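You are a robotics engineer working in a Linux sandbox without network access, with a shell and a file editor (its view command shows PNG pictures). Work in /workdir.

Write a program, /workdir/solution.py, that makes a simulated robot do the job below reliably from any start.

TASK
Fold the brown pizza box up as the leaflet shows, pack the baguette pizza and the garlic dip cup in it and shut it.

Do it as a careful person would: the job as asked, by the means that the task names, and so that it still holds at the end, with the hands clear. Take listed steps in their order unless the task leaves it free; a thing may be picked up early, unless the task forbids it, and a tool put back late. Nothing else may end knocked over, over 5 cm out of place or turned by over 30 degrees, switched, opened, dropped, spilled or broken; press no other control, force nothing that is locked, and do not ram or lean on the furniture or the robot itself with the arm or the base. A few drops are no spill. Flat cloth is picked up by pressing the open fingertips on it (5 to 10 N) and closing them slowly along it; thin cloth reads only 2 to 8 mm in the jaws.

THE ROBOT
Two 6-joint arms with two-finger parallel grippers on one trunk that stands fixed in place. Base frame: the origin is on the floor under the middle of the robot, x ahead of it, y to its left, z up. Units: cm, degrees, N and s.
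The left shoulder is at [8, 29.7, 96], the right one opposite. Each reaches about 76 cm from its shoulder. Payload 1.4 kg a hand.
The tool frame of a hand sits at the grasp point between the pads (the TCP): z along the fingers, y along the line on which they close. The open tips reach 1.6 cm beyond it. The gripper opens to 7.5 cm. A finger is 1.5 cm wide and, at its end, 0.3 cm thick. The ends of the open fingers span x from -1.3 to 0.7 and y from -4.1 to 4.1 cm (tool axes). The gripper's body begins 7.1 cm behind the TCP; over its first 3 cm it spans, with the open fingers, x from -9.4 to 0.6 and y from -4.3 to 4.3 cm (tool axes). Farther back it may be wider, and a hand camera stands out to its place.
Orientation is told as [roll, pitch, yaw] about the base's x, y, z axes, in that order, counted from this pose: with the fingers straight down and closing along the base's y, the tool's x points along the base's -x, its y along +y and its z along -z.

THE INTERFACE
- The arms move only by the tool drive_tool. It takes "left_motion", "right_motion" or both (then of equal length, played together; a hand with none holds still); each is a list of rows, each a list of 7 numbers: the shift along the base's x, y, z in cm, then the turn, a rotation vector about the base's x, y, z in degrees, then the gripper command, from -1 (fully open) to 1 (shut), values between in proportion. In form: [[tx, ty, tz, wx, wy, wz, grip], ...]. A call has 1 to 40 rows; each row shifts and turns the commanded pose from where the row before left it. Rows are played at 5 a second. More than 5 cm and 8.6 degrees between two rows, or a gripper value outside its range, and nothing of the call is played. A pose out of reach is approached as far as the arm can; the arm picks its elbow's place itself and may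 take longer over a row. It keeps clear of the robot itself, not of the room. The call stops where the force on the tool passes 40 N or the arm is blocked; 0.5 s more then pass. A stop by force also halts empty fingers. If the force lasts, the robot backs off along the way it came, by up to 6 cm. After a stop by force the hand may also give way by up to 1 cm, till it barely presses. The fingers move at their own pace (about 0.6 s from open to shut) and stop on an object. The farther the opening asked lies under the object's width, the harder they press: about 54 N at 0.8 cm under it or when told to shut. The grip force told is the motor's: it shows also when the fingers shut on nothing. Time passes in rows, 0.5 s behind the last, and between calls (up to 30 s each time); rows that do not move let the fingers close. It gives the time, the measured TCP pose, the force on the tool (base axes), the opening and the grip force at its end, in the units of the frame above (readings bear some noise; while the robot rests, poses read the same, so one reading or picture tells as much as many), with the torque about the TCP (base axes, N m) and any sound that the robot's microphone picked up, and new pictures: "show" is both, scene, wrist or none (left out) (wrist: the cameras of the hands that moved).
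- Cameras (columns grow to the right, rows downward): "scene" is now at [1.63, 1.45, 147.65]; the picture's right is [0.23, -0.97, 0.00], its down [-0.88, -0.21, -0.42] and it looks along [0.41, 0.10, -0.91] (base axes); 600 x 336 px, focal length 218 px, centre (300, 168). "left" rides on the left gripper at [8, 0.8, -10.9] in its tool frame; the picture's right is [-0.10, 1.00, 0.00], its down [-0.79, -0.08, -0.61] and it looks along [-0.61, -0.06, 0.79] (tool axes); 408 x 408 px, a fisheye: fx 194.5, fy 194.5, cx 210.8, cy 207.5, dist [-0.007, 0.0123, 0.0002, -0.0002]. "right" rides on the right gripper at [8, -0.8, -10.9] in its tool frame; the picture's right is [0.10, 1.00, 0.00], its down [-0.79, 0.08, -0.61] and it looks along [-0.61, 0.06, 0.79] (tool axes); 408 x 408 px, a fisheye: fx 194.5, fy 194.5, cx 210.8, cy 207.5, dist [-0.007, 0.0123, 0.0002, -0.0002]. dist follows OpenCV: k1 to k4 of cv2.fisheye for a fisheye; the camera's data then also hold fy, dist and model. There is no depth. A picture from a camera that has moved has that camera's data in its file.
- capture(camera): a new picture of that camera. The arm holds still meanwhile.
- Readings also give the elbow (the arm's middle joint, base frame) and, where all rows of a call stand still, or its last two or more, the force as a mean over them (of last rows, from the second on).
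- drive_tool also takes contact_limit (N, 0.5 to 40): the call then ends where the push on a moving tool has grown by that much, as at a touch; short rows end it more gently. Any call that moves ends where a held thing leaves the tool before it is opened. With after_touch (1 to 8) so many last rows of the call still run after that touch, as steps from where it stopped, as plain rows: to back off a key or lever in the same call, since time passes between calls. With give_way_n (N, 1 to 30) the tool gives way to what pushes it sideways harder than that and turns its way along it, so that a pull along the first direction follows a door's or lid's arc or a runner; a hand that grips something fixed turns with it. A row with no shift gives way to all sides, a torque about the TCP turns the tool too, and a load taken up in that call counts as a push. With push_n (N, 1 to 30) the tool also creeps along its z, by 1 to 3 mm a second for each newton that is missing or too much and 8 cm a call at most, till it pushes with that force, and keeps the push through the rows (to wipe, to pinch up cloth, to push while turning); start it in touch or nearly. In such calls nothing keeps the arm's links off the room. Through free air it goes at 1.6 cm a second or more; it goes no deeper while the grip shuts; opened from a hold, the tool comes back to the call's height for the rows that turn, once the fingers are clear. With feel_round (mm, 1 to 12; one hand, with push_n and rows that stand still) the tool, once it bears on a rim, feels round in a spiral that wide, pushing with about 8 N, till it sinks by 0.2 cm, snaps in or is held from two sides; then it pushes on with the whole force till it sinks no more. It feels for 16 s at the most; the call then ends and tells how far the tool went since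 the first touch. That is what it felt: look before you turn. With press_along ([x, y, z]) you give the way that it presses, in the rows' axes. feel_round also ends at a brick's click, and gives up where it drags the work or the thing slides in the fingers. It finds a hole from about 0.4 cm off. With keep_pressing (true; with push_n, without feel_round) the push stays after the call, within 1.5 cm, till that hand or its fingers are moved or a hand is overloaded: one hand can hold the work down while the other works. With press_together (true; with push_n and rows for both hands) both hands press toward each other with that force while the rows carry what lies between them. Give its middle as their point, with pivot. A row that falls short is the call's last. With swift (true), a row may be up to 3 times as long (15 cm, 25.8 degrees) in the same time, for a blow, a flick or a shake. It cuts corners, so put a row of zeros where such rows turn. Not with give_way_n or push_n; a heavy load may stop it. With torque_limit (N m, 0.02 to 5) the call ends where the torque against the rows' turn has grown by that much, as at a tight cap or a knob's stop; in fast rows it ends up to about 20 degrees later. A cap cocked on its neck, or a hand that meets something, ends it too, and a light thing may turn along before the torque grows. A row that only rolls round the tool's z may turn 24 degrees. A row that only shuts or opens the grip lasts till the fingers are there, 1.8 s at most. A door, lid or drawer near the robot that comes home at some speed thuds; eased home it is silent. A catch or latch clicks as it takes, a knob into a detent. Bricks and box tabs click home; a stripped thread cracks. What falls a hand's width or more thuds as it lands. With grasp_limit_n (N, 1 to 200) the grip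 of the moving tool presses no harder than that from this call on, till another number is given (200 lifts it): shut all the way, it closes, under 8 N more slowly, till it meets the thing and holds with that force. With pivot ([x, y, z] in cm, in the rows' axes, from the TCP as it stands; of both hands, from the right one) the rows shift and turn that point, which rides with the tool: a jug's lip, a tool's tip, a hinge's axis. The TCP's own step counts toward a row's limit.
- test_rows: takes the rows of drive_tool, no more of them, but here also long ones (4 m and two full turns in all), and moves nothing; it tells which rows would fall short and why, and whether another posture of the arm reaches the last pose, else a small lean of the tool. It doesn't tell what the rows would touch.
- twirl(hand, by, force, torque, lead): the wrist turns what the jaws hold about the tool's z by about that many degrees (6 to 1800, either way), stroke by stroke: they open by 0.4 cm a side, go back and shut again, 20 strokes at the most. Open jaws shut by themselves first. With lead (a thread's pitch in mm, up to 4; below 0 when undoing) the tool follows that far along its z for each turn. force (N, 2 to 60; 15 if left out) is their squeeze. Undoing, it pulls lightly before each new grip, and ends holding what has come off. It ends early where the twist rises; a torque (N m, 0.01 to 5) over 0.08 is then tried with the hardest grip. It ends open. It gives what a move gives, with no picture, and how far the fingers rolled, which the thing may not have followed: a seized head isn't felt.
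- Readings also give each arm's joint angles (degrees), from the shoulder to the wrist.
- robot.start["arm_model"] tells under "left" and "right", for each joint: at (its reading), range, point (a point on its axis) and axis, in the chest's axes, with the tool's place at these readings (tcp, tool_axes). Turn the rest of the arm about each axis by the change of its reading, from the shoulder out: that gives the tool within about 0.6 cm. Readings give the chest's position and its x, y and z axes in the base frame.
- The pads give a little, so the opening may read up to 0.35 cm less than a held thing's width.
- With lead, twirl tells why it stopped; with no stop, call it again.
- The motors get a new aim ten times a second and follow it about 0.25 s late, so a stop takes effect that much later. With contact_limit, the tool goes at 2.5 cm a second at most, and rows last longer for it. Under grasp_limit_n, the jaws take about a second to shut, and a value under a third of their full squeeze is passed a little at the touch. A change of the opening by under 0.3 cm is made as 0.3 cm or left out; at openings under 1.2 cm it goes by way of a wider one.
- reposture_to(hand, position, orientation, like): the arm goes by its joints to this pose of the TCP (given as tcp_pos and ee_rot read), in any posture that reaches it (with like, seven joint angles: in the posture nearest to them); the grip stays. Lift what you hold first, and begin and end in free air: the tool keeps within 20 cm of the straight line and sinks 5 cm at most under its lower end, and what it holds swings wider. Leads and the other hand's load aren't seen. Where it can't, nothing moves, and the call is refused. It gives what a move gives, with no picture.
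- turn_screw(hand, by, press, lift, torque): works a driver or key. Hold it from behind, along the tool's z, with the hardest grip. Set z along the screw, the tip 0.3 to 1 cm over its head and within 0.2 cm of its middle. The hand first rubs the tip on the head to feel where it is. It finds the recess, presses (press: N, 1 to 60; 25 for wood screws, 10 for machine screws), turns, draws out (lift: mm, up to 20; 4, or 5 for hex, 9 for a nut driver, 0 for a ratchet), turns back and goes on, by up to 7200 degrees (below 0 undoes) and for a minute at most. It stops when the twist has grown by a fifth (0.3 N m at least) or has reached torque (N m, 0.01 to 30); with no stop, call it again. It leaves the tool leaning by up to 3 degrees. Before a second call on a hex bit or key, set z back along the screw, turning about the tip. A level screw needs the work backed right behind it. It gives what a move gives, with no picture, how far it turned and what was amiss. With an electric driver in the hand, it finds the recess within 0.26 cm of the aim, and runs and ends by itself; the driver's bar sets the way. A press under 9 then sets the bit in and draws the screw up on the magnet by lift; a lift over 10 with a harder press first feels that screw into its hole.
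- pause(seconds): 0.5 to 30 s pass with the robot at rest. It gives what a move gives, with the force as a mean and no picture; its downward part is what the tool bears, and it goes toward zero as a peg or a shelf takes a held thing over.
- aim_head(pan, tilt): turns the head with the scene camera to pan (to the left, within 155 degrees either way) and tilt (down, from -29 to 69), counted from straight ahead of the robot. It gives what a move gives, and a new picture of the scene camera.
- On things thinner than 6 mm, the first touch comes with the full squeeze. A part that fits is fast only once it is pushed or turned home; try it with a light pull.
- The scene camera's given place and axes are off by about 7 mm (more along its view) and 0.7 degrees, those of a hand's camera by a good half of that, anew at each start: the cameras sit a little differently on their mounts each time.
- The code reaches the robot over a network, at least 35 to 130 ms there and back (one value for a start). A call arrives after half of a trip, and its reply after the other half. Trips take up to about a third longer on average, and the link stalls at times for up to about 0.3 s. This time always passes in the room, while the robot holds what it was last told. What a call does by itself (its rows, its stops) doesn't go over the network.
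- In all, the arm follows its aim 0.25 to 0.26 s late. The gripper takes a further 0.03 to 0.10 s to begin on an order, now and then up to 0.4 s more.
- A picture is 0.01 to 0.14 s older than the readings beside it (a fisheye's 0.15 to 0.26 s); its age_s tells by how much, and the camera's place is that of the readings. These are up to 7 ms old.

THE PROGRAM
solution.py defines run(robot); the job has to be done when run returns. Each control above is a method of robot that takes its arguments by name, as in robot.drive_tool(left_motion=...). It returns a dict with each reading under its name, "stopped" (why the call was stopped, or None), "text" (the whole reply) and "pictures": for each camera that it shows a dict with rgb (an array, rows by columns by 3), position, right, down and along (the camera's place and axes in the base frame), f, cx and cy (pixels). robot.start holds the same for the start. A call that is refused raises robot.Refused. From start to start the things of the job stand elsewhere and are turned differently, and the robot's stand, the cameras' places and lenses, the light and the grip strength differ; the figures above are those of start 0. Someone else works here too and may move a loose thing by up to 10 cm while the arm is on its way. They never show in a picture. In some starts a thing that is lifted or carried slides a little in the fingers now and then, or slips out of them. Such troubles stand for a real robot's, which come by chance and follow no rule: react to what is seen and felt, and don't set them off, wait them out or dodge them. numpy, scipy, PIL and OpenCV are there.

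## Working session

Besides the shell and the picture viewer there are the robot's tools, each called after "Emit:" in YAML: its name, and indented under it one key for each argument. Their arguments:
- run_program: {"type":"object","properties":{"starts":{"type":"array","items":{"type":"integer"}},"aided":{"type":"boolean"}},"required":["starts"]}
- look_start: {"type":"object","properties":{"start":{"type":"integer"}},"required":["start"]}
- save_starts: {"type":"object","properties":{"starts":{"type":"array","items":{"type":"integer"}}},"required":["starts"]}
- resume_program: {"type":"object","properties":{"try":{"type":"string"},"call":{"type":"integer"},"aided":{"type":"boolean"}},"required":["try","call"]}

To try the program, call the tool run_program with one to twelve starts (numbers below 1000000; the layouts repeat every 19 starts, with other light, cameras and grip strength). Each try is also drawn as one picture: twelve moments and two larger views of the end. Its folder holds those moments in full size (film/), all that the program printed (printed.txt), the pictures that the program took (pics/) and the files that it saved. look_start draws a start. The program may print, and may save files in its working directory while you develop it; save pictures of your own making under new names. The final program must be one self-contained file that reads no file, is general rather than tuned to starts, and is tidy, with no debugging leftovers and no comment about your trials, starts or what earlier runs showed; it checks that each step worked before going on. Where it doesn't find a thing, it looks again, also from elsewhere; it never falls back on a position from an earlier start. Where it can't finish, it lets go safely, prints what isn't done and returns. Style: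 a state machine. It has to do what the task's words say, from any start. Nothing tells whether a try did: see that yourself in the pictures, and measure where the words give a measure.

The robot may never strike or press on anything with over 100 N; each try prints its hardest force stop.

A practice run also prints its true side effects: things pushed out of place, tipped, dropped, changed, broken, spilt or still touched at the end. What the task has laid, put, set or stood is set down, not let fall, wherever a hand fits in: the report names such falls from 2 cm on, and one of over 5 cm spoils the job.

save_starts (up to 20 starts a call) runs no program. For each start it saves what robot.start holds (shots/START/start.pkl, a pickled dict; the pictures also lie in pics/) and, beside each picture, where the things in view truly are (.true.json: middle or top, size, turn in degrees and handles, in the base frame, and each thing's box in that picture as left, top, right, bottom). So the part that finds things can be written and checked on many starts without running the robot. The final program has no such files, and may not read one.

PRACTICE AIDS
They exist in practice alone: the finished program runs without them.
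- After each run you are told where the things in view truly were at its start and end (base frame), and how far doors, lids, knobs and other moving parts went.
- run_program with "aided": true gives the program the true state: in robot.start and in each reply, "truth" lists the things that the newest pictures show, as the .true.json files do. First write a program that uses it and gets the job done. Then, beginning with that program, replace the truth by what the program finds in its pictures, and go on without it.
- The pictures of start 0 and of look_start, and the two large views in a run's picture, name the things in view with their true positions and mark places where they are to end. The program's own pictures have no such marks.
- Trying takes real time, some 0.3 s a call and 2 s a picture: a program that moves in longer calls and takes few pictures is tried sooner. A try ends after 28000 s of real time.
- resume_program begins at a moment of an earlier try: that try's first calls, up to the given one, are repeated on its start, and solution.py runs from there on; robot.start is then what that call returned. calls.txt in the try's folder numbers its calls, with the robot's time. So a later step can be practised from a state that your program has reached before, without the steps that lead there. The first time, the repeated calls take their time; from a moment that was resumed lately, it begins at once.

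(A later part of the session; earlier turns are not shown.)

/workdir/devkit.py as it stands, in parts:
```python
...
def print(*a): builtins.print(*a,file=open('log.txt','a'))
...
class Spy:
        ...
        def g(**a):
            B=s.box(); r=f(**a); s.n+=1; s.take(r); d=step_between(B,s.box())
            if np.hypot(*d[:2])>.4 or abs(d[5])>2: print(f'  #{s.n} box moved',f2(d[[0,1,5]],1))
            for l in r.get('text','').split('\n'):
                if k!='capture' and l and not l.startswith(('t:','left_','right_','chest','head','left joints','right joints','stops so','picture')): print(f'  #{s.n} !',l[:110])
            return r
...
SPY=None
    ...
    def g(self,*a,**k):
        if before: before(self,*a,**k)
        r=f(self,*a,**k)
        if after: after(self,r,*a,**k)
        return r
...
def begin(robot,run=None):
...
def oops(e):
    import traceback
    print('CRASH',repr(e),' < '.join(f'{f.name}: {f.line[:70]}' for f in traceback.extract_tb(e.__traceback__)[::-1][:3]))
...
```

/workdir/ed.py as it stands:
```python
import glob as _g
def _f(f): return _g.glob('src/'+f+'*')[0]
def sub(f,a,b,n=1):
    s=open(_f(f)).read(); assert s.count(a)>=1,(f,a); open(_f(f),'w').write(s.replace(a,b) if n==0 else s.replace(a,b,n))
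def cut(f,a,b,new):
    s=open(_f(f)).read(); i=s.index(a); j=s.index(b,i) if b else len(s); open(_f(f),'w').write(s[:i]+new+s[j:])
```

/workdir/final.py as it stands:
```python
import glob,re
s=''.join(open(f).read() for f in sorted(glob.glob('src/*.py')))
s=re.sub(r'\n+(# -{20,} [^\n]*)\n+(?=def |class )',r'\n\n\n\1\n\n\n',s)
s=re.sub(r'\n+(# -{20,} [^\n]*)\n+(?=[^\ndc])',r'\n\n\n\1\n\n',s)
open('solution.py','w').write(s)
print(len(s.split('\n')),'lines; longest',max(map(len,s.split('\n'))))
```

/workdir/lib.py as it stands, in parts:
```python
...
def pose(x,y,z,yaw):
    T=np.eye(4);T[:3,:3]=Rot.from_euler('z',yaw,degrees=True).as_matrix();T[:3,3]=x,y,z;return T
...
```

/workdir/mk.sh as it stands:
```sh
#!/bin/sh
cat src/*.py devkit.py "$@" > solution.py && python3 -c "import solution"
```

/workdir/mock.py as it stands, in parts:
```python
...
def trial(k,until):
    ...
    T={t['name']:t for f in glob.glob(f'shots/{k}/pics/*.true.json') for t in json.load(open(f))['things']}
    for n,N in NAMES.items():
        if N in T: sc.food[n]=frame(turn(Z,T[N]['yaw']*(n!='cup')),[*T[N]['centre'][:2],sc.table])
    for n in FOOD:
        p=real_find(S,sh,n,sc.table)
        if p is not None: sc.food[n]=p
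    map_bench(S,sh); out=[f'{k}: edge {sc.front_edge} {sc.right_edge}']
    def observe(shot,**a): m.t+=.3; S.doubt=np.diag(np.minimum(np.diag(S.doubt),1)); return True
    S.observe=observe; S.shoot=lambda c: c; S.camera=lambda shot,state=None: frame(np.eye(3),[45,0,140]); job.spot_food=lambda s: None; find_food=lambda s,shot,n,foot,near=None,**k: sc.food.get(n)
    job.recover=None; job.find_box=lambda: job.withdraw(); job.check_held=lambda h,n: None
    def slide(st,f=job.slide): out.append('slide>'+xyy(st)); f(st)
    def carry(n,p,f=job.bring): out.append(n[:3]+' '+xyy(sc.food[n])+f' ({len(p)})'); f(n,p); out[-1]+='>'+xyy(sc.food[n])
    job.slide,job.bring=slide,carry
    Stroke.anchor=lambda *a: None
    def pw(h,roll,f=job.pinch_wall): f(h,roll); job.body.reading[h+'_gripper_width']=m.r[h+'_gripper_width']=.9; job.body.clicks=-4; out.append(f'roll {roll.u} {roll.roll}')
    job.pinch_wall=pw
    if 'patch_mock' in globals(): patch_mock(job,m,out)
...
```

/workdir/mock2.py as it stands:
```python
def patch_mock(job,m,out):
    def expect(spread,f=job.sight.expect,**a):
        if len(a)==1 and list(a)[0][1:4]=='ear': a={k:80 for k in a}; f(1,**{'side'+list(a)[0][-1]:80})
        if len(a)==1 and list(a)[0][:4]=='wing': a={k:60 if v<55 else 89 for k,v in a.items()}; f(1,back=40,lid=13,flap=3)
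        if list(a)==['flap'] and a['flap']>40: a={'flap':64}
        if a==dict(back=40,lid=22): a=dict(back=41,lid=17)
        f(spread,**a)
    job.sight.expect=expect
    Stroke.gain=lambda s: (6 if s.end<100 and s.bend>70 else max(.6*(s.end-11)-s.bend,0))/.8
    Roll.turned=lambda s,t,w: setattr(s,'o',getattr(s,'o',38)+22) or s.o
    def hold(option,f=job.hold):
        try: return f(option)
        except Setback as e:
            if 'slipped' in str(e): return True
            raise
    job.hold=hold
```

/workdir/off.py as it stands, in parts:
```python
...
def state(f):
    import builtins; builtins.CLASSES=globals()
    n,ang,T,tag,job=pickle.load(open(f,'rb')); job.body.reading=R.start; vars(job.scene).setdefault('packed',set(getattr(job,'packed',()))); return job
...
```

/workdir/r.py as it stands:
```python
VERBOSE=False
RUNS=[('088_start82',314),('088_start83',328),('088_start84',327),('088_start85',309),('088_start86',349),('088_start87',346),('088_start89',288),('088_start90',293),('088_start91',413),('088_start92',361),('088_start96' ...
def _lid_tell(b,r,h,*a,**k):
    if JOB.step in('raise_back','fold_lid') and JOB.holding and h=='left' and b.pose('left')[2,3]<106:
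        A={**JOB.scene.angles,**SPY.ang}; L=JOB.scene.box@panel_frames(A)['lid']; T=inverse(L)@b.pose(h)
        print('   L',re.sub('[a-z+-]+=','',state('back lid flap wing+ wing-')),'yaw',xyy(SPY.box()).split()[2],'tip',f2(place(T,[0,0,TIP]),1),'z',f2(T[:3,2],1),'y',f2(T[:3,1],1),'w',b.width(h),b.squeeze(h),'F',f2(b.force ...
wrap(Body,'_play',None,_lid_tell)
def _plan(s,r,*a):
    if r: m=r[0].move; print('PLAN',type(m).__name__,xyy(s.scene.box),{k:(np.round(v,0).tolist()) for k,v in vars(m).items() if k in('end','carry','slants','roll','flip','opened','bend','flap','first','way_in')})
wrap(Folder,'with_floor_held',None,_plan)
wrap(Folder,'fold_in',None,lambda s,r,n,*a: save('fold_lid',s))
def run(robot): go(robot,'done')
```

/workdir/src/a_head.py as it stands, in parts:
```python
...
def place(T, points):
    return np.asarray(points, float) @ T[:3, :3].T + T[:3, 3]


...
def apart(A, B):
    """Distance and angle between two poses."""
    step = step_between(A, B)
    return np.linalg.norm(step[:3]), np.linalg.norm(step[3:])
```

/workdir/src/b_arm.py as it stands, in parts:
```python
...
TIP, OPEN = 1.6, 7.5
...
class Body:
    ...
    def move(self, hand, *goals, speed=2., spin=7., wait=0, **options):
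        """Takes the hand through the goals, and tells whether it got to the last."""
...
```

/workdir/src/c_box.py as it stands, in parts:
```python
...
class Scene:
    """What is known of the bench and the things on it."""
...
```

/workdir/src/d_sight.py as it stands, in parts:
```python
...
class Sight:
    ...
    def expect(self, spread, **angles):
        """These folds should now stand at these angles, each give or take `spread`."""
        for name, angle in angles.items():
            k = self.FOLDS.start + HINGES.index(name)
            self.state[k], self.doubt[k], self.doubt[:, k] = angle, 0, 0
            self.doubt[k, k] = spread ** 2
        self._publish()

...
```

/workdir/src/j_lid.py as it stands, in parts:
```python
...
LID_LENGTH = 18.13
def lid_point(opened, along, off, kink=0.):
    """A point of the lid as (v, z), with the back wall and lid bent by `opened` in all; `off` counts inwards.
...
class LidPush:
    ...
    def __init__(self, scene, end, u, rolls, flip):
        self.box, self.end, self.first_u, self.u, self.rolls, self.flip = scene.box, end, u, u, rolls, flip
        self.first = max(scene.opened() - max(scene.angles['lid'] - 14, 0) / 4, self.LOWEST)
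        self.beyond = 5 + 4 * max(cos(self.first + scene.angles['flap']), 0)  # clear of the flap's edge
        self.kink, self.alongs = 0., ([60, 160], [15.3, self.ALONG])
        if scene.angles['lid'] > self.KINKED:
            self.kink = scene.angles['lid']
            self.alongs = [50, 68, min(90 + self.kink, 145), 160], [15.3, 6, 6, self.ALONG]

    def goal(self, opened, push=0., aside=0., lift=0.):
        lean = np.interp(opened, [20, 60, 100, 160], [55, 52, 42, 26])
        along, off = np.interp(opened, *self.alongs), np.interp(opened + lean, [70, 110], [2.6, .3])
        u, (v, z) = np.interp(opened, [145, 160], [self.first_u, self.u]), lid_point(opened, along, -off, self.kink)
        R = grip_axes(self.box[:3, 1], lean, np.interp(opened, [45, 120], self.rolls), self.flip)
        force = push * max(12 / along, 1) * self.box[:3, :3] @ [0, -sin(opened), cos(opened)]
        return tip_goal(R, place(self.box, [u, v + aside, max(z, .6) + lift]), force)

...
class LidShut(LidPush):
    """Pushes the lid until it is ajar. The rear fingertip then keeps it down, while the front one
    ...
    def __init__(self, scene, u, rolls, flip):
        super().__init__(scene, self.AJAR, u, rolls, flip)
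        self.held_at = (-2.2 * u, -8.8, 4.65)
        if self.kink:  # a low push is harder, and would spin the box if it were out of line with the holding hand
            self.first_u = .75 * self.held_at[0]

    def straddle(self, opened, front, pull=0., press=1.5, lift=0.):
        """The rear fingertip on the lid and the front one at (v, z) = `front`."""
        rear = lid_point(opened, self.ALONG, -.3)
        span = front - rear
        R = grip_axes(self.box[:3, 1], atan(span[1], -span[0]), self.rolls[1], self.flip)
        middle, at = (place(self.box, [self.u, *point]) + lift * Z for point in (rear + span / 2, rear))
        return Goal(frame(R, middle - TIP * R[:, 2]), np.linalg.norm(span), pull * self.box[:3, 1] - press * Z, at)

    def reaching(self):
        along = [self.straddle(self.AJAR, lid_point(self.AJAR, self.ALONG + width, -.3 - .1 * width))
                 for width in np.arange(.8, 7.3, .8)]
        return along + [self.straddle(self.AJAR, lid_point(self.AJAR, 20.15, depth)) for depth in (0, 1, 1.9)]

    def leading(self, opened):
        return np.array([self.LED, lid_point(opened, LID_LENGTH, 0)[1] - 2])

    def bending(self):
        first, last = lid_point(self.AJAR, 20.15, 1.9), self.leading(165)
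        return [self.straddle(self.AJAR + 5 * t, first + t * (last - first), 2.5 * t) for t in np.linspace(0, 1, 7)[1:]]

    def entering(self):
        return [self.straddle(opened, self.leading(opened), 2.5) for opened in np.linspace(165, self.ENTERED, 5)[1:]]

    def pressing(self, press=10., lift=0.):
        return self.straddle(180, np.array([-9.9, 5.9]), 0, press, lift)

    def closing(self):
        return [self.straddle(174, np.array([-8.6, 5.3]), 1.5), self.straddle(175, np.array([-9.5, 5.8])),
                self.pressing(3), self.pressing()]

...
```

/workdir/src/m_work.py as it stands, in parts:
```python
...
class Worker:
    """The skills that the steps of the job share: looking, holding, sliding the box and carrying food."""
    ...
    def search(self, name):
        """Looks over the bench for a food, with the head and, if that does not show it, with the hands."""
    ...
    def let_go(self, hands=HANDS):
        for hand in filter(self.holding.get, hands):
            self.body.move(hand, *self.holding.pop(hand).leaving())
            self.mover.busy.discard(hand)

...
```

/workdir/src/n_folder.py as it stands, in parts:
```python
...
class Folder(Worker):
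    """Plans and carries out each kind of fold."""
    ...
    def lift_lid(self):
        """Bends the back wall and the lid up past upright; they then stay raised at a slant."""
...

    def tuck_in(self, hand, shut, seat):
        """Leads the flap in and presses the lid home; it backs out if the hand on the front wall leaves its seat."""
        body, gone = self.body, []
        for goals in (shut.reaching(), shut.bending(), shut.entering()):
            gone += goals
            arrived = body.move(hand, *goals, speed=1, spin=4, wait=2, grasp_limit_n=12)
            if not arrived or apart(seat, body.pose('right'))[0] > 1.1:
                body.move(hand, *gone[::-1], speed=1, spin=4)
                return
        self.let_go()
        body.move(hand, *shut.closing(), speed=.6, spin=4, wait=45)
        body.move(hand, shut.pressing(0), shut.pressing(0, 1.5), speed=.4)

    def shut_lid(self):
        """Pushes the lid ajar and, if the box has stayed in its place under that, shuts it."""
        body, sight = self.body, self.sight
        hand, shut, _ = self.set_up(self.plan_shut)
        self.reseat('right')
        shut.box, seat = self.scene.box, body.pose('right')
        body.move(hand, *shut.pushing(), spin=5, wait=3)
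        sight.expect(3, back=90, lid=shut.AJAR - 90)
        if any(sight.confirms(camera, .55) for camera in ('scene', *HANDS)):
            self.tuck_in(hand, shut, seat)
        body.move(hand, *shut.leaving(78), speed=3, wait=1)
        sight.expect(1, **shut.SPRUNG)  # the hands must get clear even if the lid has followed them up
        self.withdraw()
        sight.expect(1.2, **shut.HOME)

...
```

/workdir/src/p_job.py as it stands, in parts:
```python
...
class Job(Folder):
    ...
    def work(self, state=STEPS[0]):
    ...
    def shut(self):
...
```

```bash
cd /workdir && cat > e.py <<'E'
from ed import *
sub('j_','''            self.kink = scene.angles['lid']
            self.alongs = [50, 68, min(90 + self.kink, 145), 160], [15.3, 6, 6, self.ALONG]
''','''            self.kink, self.alongs = scene.angles['lid'], ([50, 68, 128, 144], [15.3, 6, 6, self.ALONG])
''')
sub('j_','''        u, (v, z) = np.interp(opened, [145, 160], [self.first_u, self.u]), lid_point(opened, along, -off, self.kink)
''','''        u = np.interp(self.end - opened, [0, 12], [self.u, self.first_u])
        v, z = lid_point(opened, along, -off, self.kink)
''')
sub('j_','''            self.first_u = .75 * self.held_at[0]
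''','''            self.first_u = .75 * self.held_at[0]
            self.end -= 4  # a soft crease lets the lid sink farther
''')
cut('j_','    def reaching(self):','    def pressing(self','''    def reaching(self):
        along = [self.straddle(self.end, lid_point(self.end, self.ALONG + width, -.3 - .1 * width))
                 for width in np.arange(.8, 7.3, .8)]
        return along + [self.straddle(self.end, lid_point(self.end, 20.15, depth)) for depth in (0, 1, 1.9)]

    def leading(self, opened):
        return np.array([self.LED, lid_point(opened, LID_LENGTH, 0)[1] - 2])

    def bending(self):
        first, last = lid_point(self.end, 20.15, 1.9), self.leading(self.end + 5)
        return [self.straddle(self.end + 5 * t, first + t * (last - first), 2.5 * t) for t in np.linspace(0, 1, 7)[1:]]

    def entering(self):
        steps = np.linspace(self.end + 5, self.ENTERED, 5)[1:]
        return [self.straddle(opened, self.leading(opened), 2.5) for opened in steps]

''')
cut('n_','    def tuck_in(self','    def shut_lid(self','''    def tuck_in(self, hand, shut, seat):
        """Leads the flap in and presses the lid home; it backs out if the flap sticks or the other hand is unseated."""
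        body, gone, heights = self.body, [], []
        for goals in (shut.reaching(), shut.bending(), shut.entering()):
            gone += goals
            arrived = body.move(hand, *goals, speed=1, spin=4, wait=2, grasp_limit_n=12)
            if not arrived or apart(seat, body.pose('right'))[0] > 1.1:
                break
            heights.append(body.pose(hand)[2, 3] - goals[-1].pose[2, 3])
        if len(heights) < 3 or heights[2] > heights[1] + 1.:
            body.move(hand, *gone[::-1], speed=1, spin=4)
            return
        self.let_go()
        body.move(hand, *shut.closing(), speed=.6, spin=4, wait=45)
        body.move(hand, shut.pressing(0), shut.pressing(0, 1.5), speed=.4)

''')
sub('n_','lid=shut.AJAR - 90','lid=shut.end - 90')
E
python3 e.py; sed -i 's/    S.observe=observe; S.shoot/    S.confirms=lambda c,l: True; S.observe=observe; S.shoot/' mock.py; cat > t.py <<'E'
from off import *
import re
sc=Scene(); sc.box=np.eye(4); sc.angles.update(back=37,lid=10,flap=65)
s=LidShut(sc,3.5,(-15,0),1); plan=s.bending()[-1].pose[2,3]-s.entering()[-1].pose[2,3]
tip=lambda g: place(g.pose,[0,0,TIP])[2]
print('planned drop tcp',plan,'mid tip',tip(s.bending()[-1])-tip(s.entering()[-1]))
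P=tip(s.bending()[-1])-tip(s.entering()[-1]); out=[]
for d in sorted(glob.glob('runs/088_*')+glob.glob('runs/10[01]_*')+glob.glob('runs/112_*')+glob.glob('runs/12[01]_start153')):
    L=open(d+'/log.txt').read().split('\n')
    for i,l in enumerate(L):
        if l.startswith('  reseat'):
            S=[x for x in L[i+1:i+12] if x.startswith('   S l')][2:4]
            z=[sum(map(float,re.search(r'front \S+ \S+ (\S+) rear \S+ (\S+)',x).groups()))/2 for x in S]
            if len(z)==2: out.append((round(P-z[0]+z[1],2),d[5:]))
print(sorted(out)[-20:])
E
python3 t.py; cat > x1.py <<'E'
Worker.spot_food=lambda s,shot: None
_t=Folder.tuck_in; FIRST=[1]
def tuck_in(s,hand,shut,seat):
    if FIRST:
        FIRST.pop(); g=shut.reaching()+shut.bending()+shut.entering()
        for goals in (shut.reaching(), shut.bending(), shut.entering()): s.body.move(hand,*goals,speed=1,spin=4,wait=2,grasp_limit_n=12)
        print('FORCED BACK OUT'); s.body.move(hand,*g[::-1],speed=1,spin=4)
    else: _t(s,hand,shut,seat)
Folder.tuck_in=tuck_in
def run(robot):
    job,_=begin(robot,('117_start153',624)); job.scene.food.pop('baguette',None); job.step='raise_back'
    try:
        job.sight.expect(1,back=22,lid=31); job.lift_lid(); print('LIFTED',state('back lid flap'))
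        job.work('shut')
    except Exception as e: oops(e)
    print('END',state(' '.join(SPY.ang)))
E
./mk.sh r.py x1.py
```

```text
planned drop tcp 2.198219242688255 mid tip 2.1276290581167787
[(np.float64(0.38), '101_start124'), (np.float64(0.43), '100_start121'), (np.float64(0.48), '101_start129'), (np.float64(0.58), '101_start135'), (np.float64(0.58), '112_start147'), (np.float64(0.63), '100_start128'), (np.float64(0.78), '088_start92'), (np.float64(0.83), '088_start91'), (np.float64(0.83), '100_start128'), (np.float64(0.83), '101_start136'), (np.float64(1.38), '100_start128'), (np.float64(1.43), '100_start128'), (np.float64(1.48), '100_start128'), (np.float64(1.58), '121_start153'), (np.float64(1.88), '121_start153'), (np.float64(1.93), '100_start130'), (np.float64(1.98), '100_start127'), (np.float64(2.03), '100_start124'), (np.float64(2.18), '121_start153'), (np.float64(9.33), '100_start128')]
```

Emit:
resume_program:
  try: "117_start153"
  call: 624
  aided: true

```text
start 153: the program ran to its end; ended at 1765 s after 65 calls; force stops 0; side effects: baguette pizza on the floor; picture: runs/122_start153/film.png
truly, at the start (base frame, cm): brown pizza box middle [48.4, 15.7, 74.1], turned -8.0 degrees; baguette pizza middle [40.6, -15.4, 75.3], turned 47.0 degrees; brown pizza box inside top [48.5, 15.9, 74.3], turned -8.0 degrees; garlic dip cup middle [66.9, -14.8, 75.4], turned 3.0 degrees; brown pizza box left lid wing middle [41.6, 40.2, 74.1], turned to 0.0 degrees (shut 90.0, open 0.0); brown pizza box lid flap middle [53.2, 49.1, 74.1], turned to 0.0 degrees (shut 90.0, open 0.0); brown pizza box lid middle [51.7, 38.4, 74.1], turned to 0.0 degrees (shut 90.0, open 0.0); brown pizza box left back ear middle [39.0, 28.8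, 74.1], turned to 0.0 degrees (shut 90.0, open 0.0); brown pizza box back wall middle [50.1, 27.3, 74.1], turned to -0.0 degrees (shut 90.0, open 0.0); brown pizza box right lid wing middle [61.9, 37.2, 74.1], turned to 0.0 degrees (shut 90.0, open 0.0); folded green t-shirt middle [54.1, 85.8, 76.9], turned -89.0 degrees; folded green t-shirt middle [54.8, 86.1, 74.9], turned -91.0 degrees; brown pizza box left side middle [37.3, 17.3, 74.1], turned to 0.0 degrees (shut 90.0, open 0.0)
truly, at the end (base frame, cm): brown pizza box middle [40.5, 6.1, 74.1], turned -2.0 degrees; baguette pizza middle [33.6, -48.4, 1.3], turned 11.0 degrees; brown pizza box inside top [40.5, 6.3, 74.3], turned -2.0 degrees; garlic dip cup middle [66.9, -14.8, 75.4], turned 3.0 degrees
truly, parts that move: brown pizza box left lid wing turns from 90 (shut) to 0 (open) degrees: 0 at the start, 0 to 89 on the way, 88.6 at the end; brown pizza box lid flap turns from 90 (shut) to 0 (open) degrees: 0 at the start, 0 to 102.6 on the way, 86.3 at the end; brown pizza box lid turns from 90 (shut) to 0 (open) degrees: 0 at the start, 0 to 93.6 on the way, 93.6 at the end; brown pizza box left back ear turns from 90 (shut) to 0 (open) degrees: 0 at the start, 0 to 94.8 on the way, 91.5 at the end; brown pizza box back wall turns from 90 (shut) to 0 (open) degrees: -0 at the start, -0 to 90.6 on the way, 88.5 at the end; brown pizza box right lid wing turns from 90 (shut) to 0 (open) degrees: 0 at the start, 0 to 88.3 on the way, 88.1 at the end; brown pizza box left side turns from 90 (shut) to 0 (open) degrees: 0 at the start, 0 to 89.5 on the way, 89.5 at the end; brown pizza box wall top turns from 90 (shut) to 0 (open) degrees: 80.6 at the start, 80.6 to 82.4 on the way, 82.4 at the end
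```

```bash
cd /workdir && grep -v " see \|   S r" $(ls -d runs/*_start153 | tail -1)/log.txt | cut -c1-110 | head -50; python3 final.py >/dev/null
```

```text
PLAN LidPush 41.4 6.0 -7.9 {'end': 130, 'flip': 1, 'first': 49.0}
   L #630 23 30 65 88 89 yaw -8.0 tip 0.0 33.2 -5.4 z 0.4 -0.9 0.3 y 0.0 -0.3 -1.0 w 0.0 7.9 F 0 -0 1
   L #633 80 60 65 88 89 yaw -8.0 tip -0.2 21.0 0.2 z -0.0 -0.1 1.0 y -0.0 -1.0 -0.1 w 0.0 7.5 F 0 1 0
   L #634 39 32 65 88 89 yaw -8.0 tip -0.1 26.6 -9.1 z 0.4 -0.8 0.5 y -0.0 -0.5 -0.8 w 0.0 7.6 F -2 -1 -0
LIFTED #637 back=39 lid=32 flap=65
   S l #646 39 32 65 box 41.4 5.8 -8.0 front -5.9 20.8 10.1 rear 20.8 10.1 sq 10.3 F 1 -0 -1 | hold -7.6 -8.3 
  reseat -7.7 -8.8 4.7 bears -7.6 -8.7 4.8
   S l #648 91 70 65 box 41.4 5.8 -8.0 front 2.6 -2.4 8.9 rear -2.4 8.9 sq 10.2 F -1 0 1 | hold -7.6 -8.3 5.2 
   S l #650 91 69 65 box 41.5 5.8 -8.0 front 3.2 -9.2 9.9 rear -1.8 9.1 sq 0.1 F -0 0 1 | hold -7.7 -8.3 5.2 F
   S l #651 85 79 84 box 41.3 6.0 -6.0 front 3.4 -8.2 7.8 rear -3.0 8.4 sq 0.7 F -0 -2 2 | hold -7.8 -8.2 5.2 
   S l #652 86 86 103 box 41.3 6.1 -6.0 front 3.6 -8.0 4.9 rear -3.4 6.6 sq 0.0 F -2 -1 4 | hold -7.8 -8.3 5.1
FORCED BACK OUT
   S l #653 85 79 66 box 41.3 6.1 -6.0 front 3.1 -4.8 10.1 rear -1.2 8.0 sq 0.0 F 2 -0 -0 | hold -7.8 -8.3 5.2
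   S l #654 51 48 66 box 41.3 6.1 -6.0 front -5.5 18.6 8.3 rear 18.6 8.3 sq 0.2 F -0 0 0 | hold -7.8 -8.3 5.2 
   S l #656 51 48 66 box 41.2 6.1 -6.0 front -5.5 18.4 8.0 rear 18.4 8.0 sq 0.1 F 0 1 -0 | hold -7.8 -8.5 11.1
   S l #657 51 48 66 box 41.2 6.1 -6.0 front -22.5 41.5 27.7 rear 41.5 27.7 sq 0.2 F 1 -0 -0 | hold -7.8 -8.5 
   S l #658 51 48 66 box 41.2 6.1 -6.0 front -22.6 42.2 28.7 rear 42.2 28.7 sq 0.0 F 0 -1 -1 | hold -7.8 -8.5 
  #661 find True 0.1 0.0 -0.2 0.2 bear-=94/88
   S l #669 50 48 66 box 41.2 6.1 -6.0 front -5.7 18.4 11.2 rear 18.4 11.2 sq 0.1 F 0 0 1 | hold -7.8 -8.4 5.1
  reseat -7.7 -8.8 4.7 bears -7.8 -8.8 4.7
   S l #671 84 74 66 box 41.2 6.1 -6.0 front 2.7 -2.1 9.5 rear -2.1 9.5 sq 0.1 F -2 1 0 | hold -7.8 -8.4 5.1 F
   S l #673 84 73 66 box 41.2 6.1 -6.0 front 3.1 -8.9 10.4 rear -1.4 9.6 sq 0.0 F 2 -1 -0 | hold -7.8 -8.4 5.1
  #674 box moved -0.5 0.7 4.0
   S l #674 85 78 89 box 40.7 6.8 -2.0 front 3.5 -7.9 8.2 rear -2.8 8.8 sq 0.4 F 0 -2 1 | hold -7.7 -8.6 5.1 F
   S l #675 86 86 98 box 40.7 6.9 -2.0 front 3.5 -8.2 4.8 rear -3.6 6.5 sq 0.3 F -1 -1 2 | hold -7.7 -8.7 5.1 
  #676 box moved -0.2 0.7 1.0
  #677 box moved 0.0 -1.5 -1.0
   S l #678 89 93 87 box 40.5 6.1 -2.0 front 3.2 -9.2 5.4 rear -2.7 4.4 sq 0.2 F 0 0 10 | hold -7.6 -7.8 10.9 
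   S l #679 88 94 86 box 40.5 6.1 -2.0 front 3.5 -9.5 6.9 rear -3.0 5.9 sq 0.0 F -0 -0 -0 | hold -7.6 -7.8 10.
   S l #680 88 94 86 box 40.5 6.1 -2.0 front -3.7 20.1 8.6 rear 21.1 7.5 sq 0.1 F -2 -0 1 | hold -7.6 -7.8 10.
   S l #681 88 94 86 box 40.5 6.1 -2.0 front -3.7 20.8 8.7 rear 20.8 8.7 sq 0.0 F 0 -1 -1 | hold -7.6 -7.8 10.
   S l #682 88 94 86 box 40.5 6.1 -2.0 front -18.4 43.7 28.2 rear 43.7 28.2 sq 0.1 F 1 1 -1 | hold -7.6 -7.8 1
  #685 find True 0.1 0.3 -0.2 -0.6 flap=71/86 lid=85/94 bear+=87/91
The box is folded, packed and shut.
END #689 flap=86 inner=97 front=89 top=82 lid=94 side+=90 wing-=89 wing+=88 side-=90 bear+=91 back=88 bear-=92
```

```bash
cd /workdir && ls && cp solution.py old/solution_123.py && cp -r src old/src_123 && grep -n "heights" src/n_folder.py && wc -l solution.py
```

```text
L
M
S
W
armerr.pkl
cal.pkl
cal1.py
cal2.py
cal3.py
cal4.py
crop.py
dead.py
dev.py
devkit.py
e.py
e1.py
ed.py
errors.pkl
expo.py
final.py
fmap.py
fmap2.py
foodtest.py
foodtest2.py
fuzz.py
fuzz2.py
g.py
kin.py
lib.py
mk.sh
mock.py
mock2.py
model.py
off.py
old
pics
plan
plan_dev.py
pp.py
r.py
runs
same.py
sheet.py
shots
solution.py
src
st.py
start0
t.py
t2.py
unused.py
view
vis_dev.py
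x.py
x1.py
x2.py
x3.py
324:        body, gone, heights = self.body, [], []
330:            heights.append(body.pose(hand)[2, 3] - goals[-1].pose[2, 3])
331:        if len(heights) < 3 or heights[2] > heights[1] + 1.:
2847 solution.py
```

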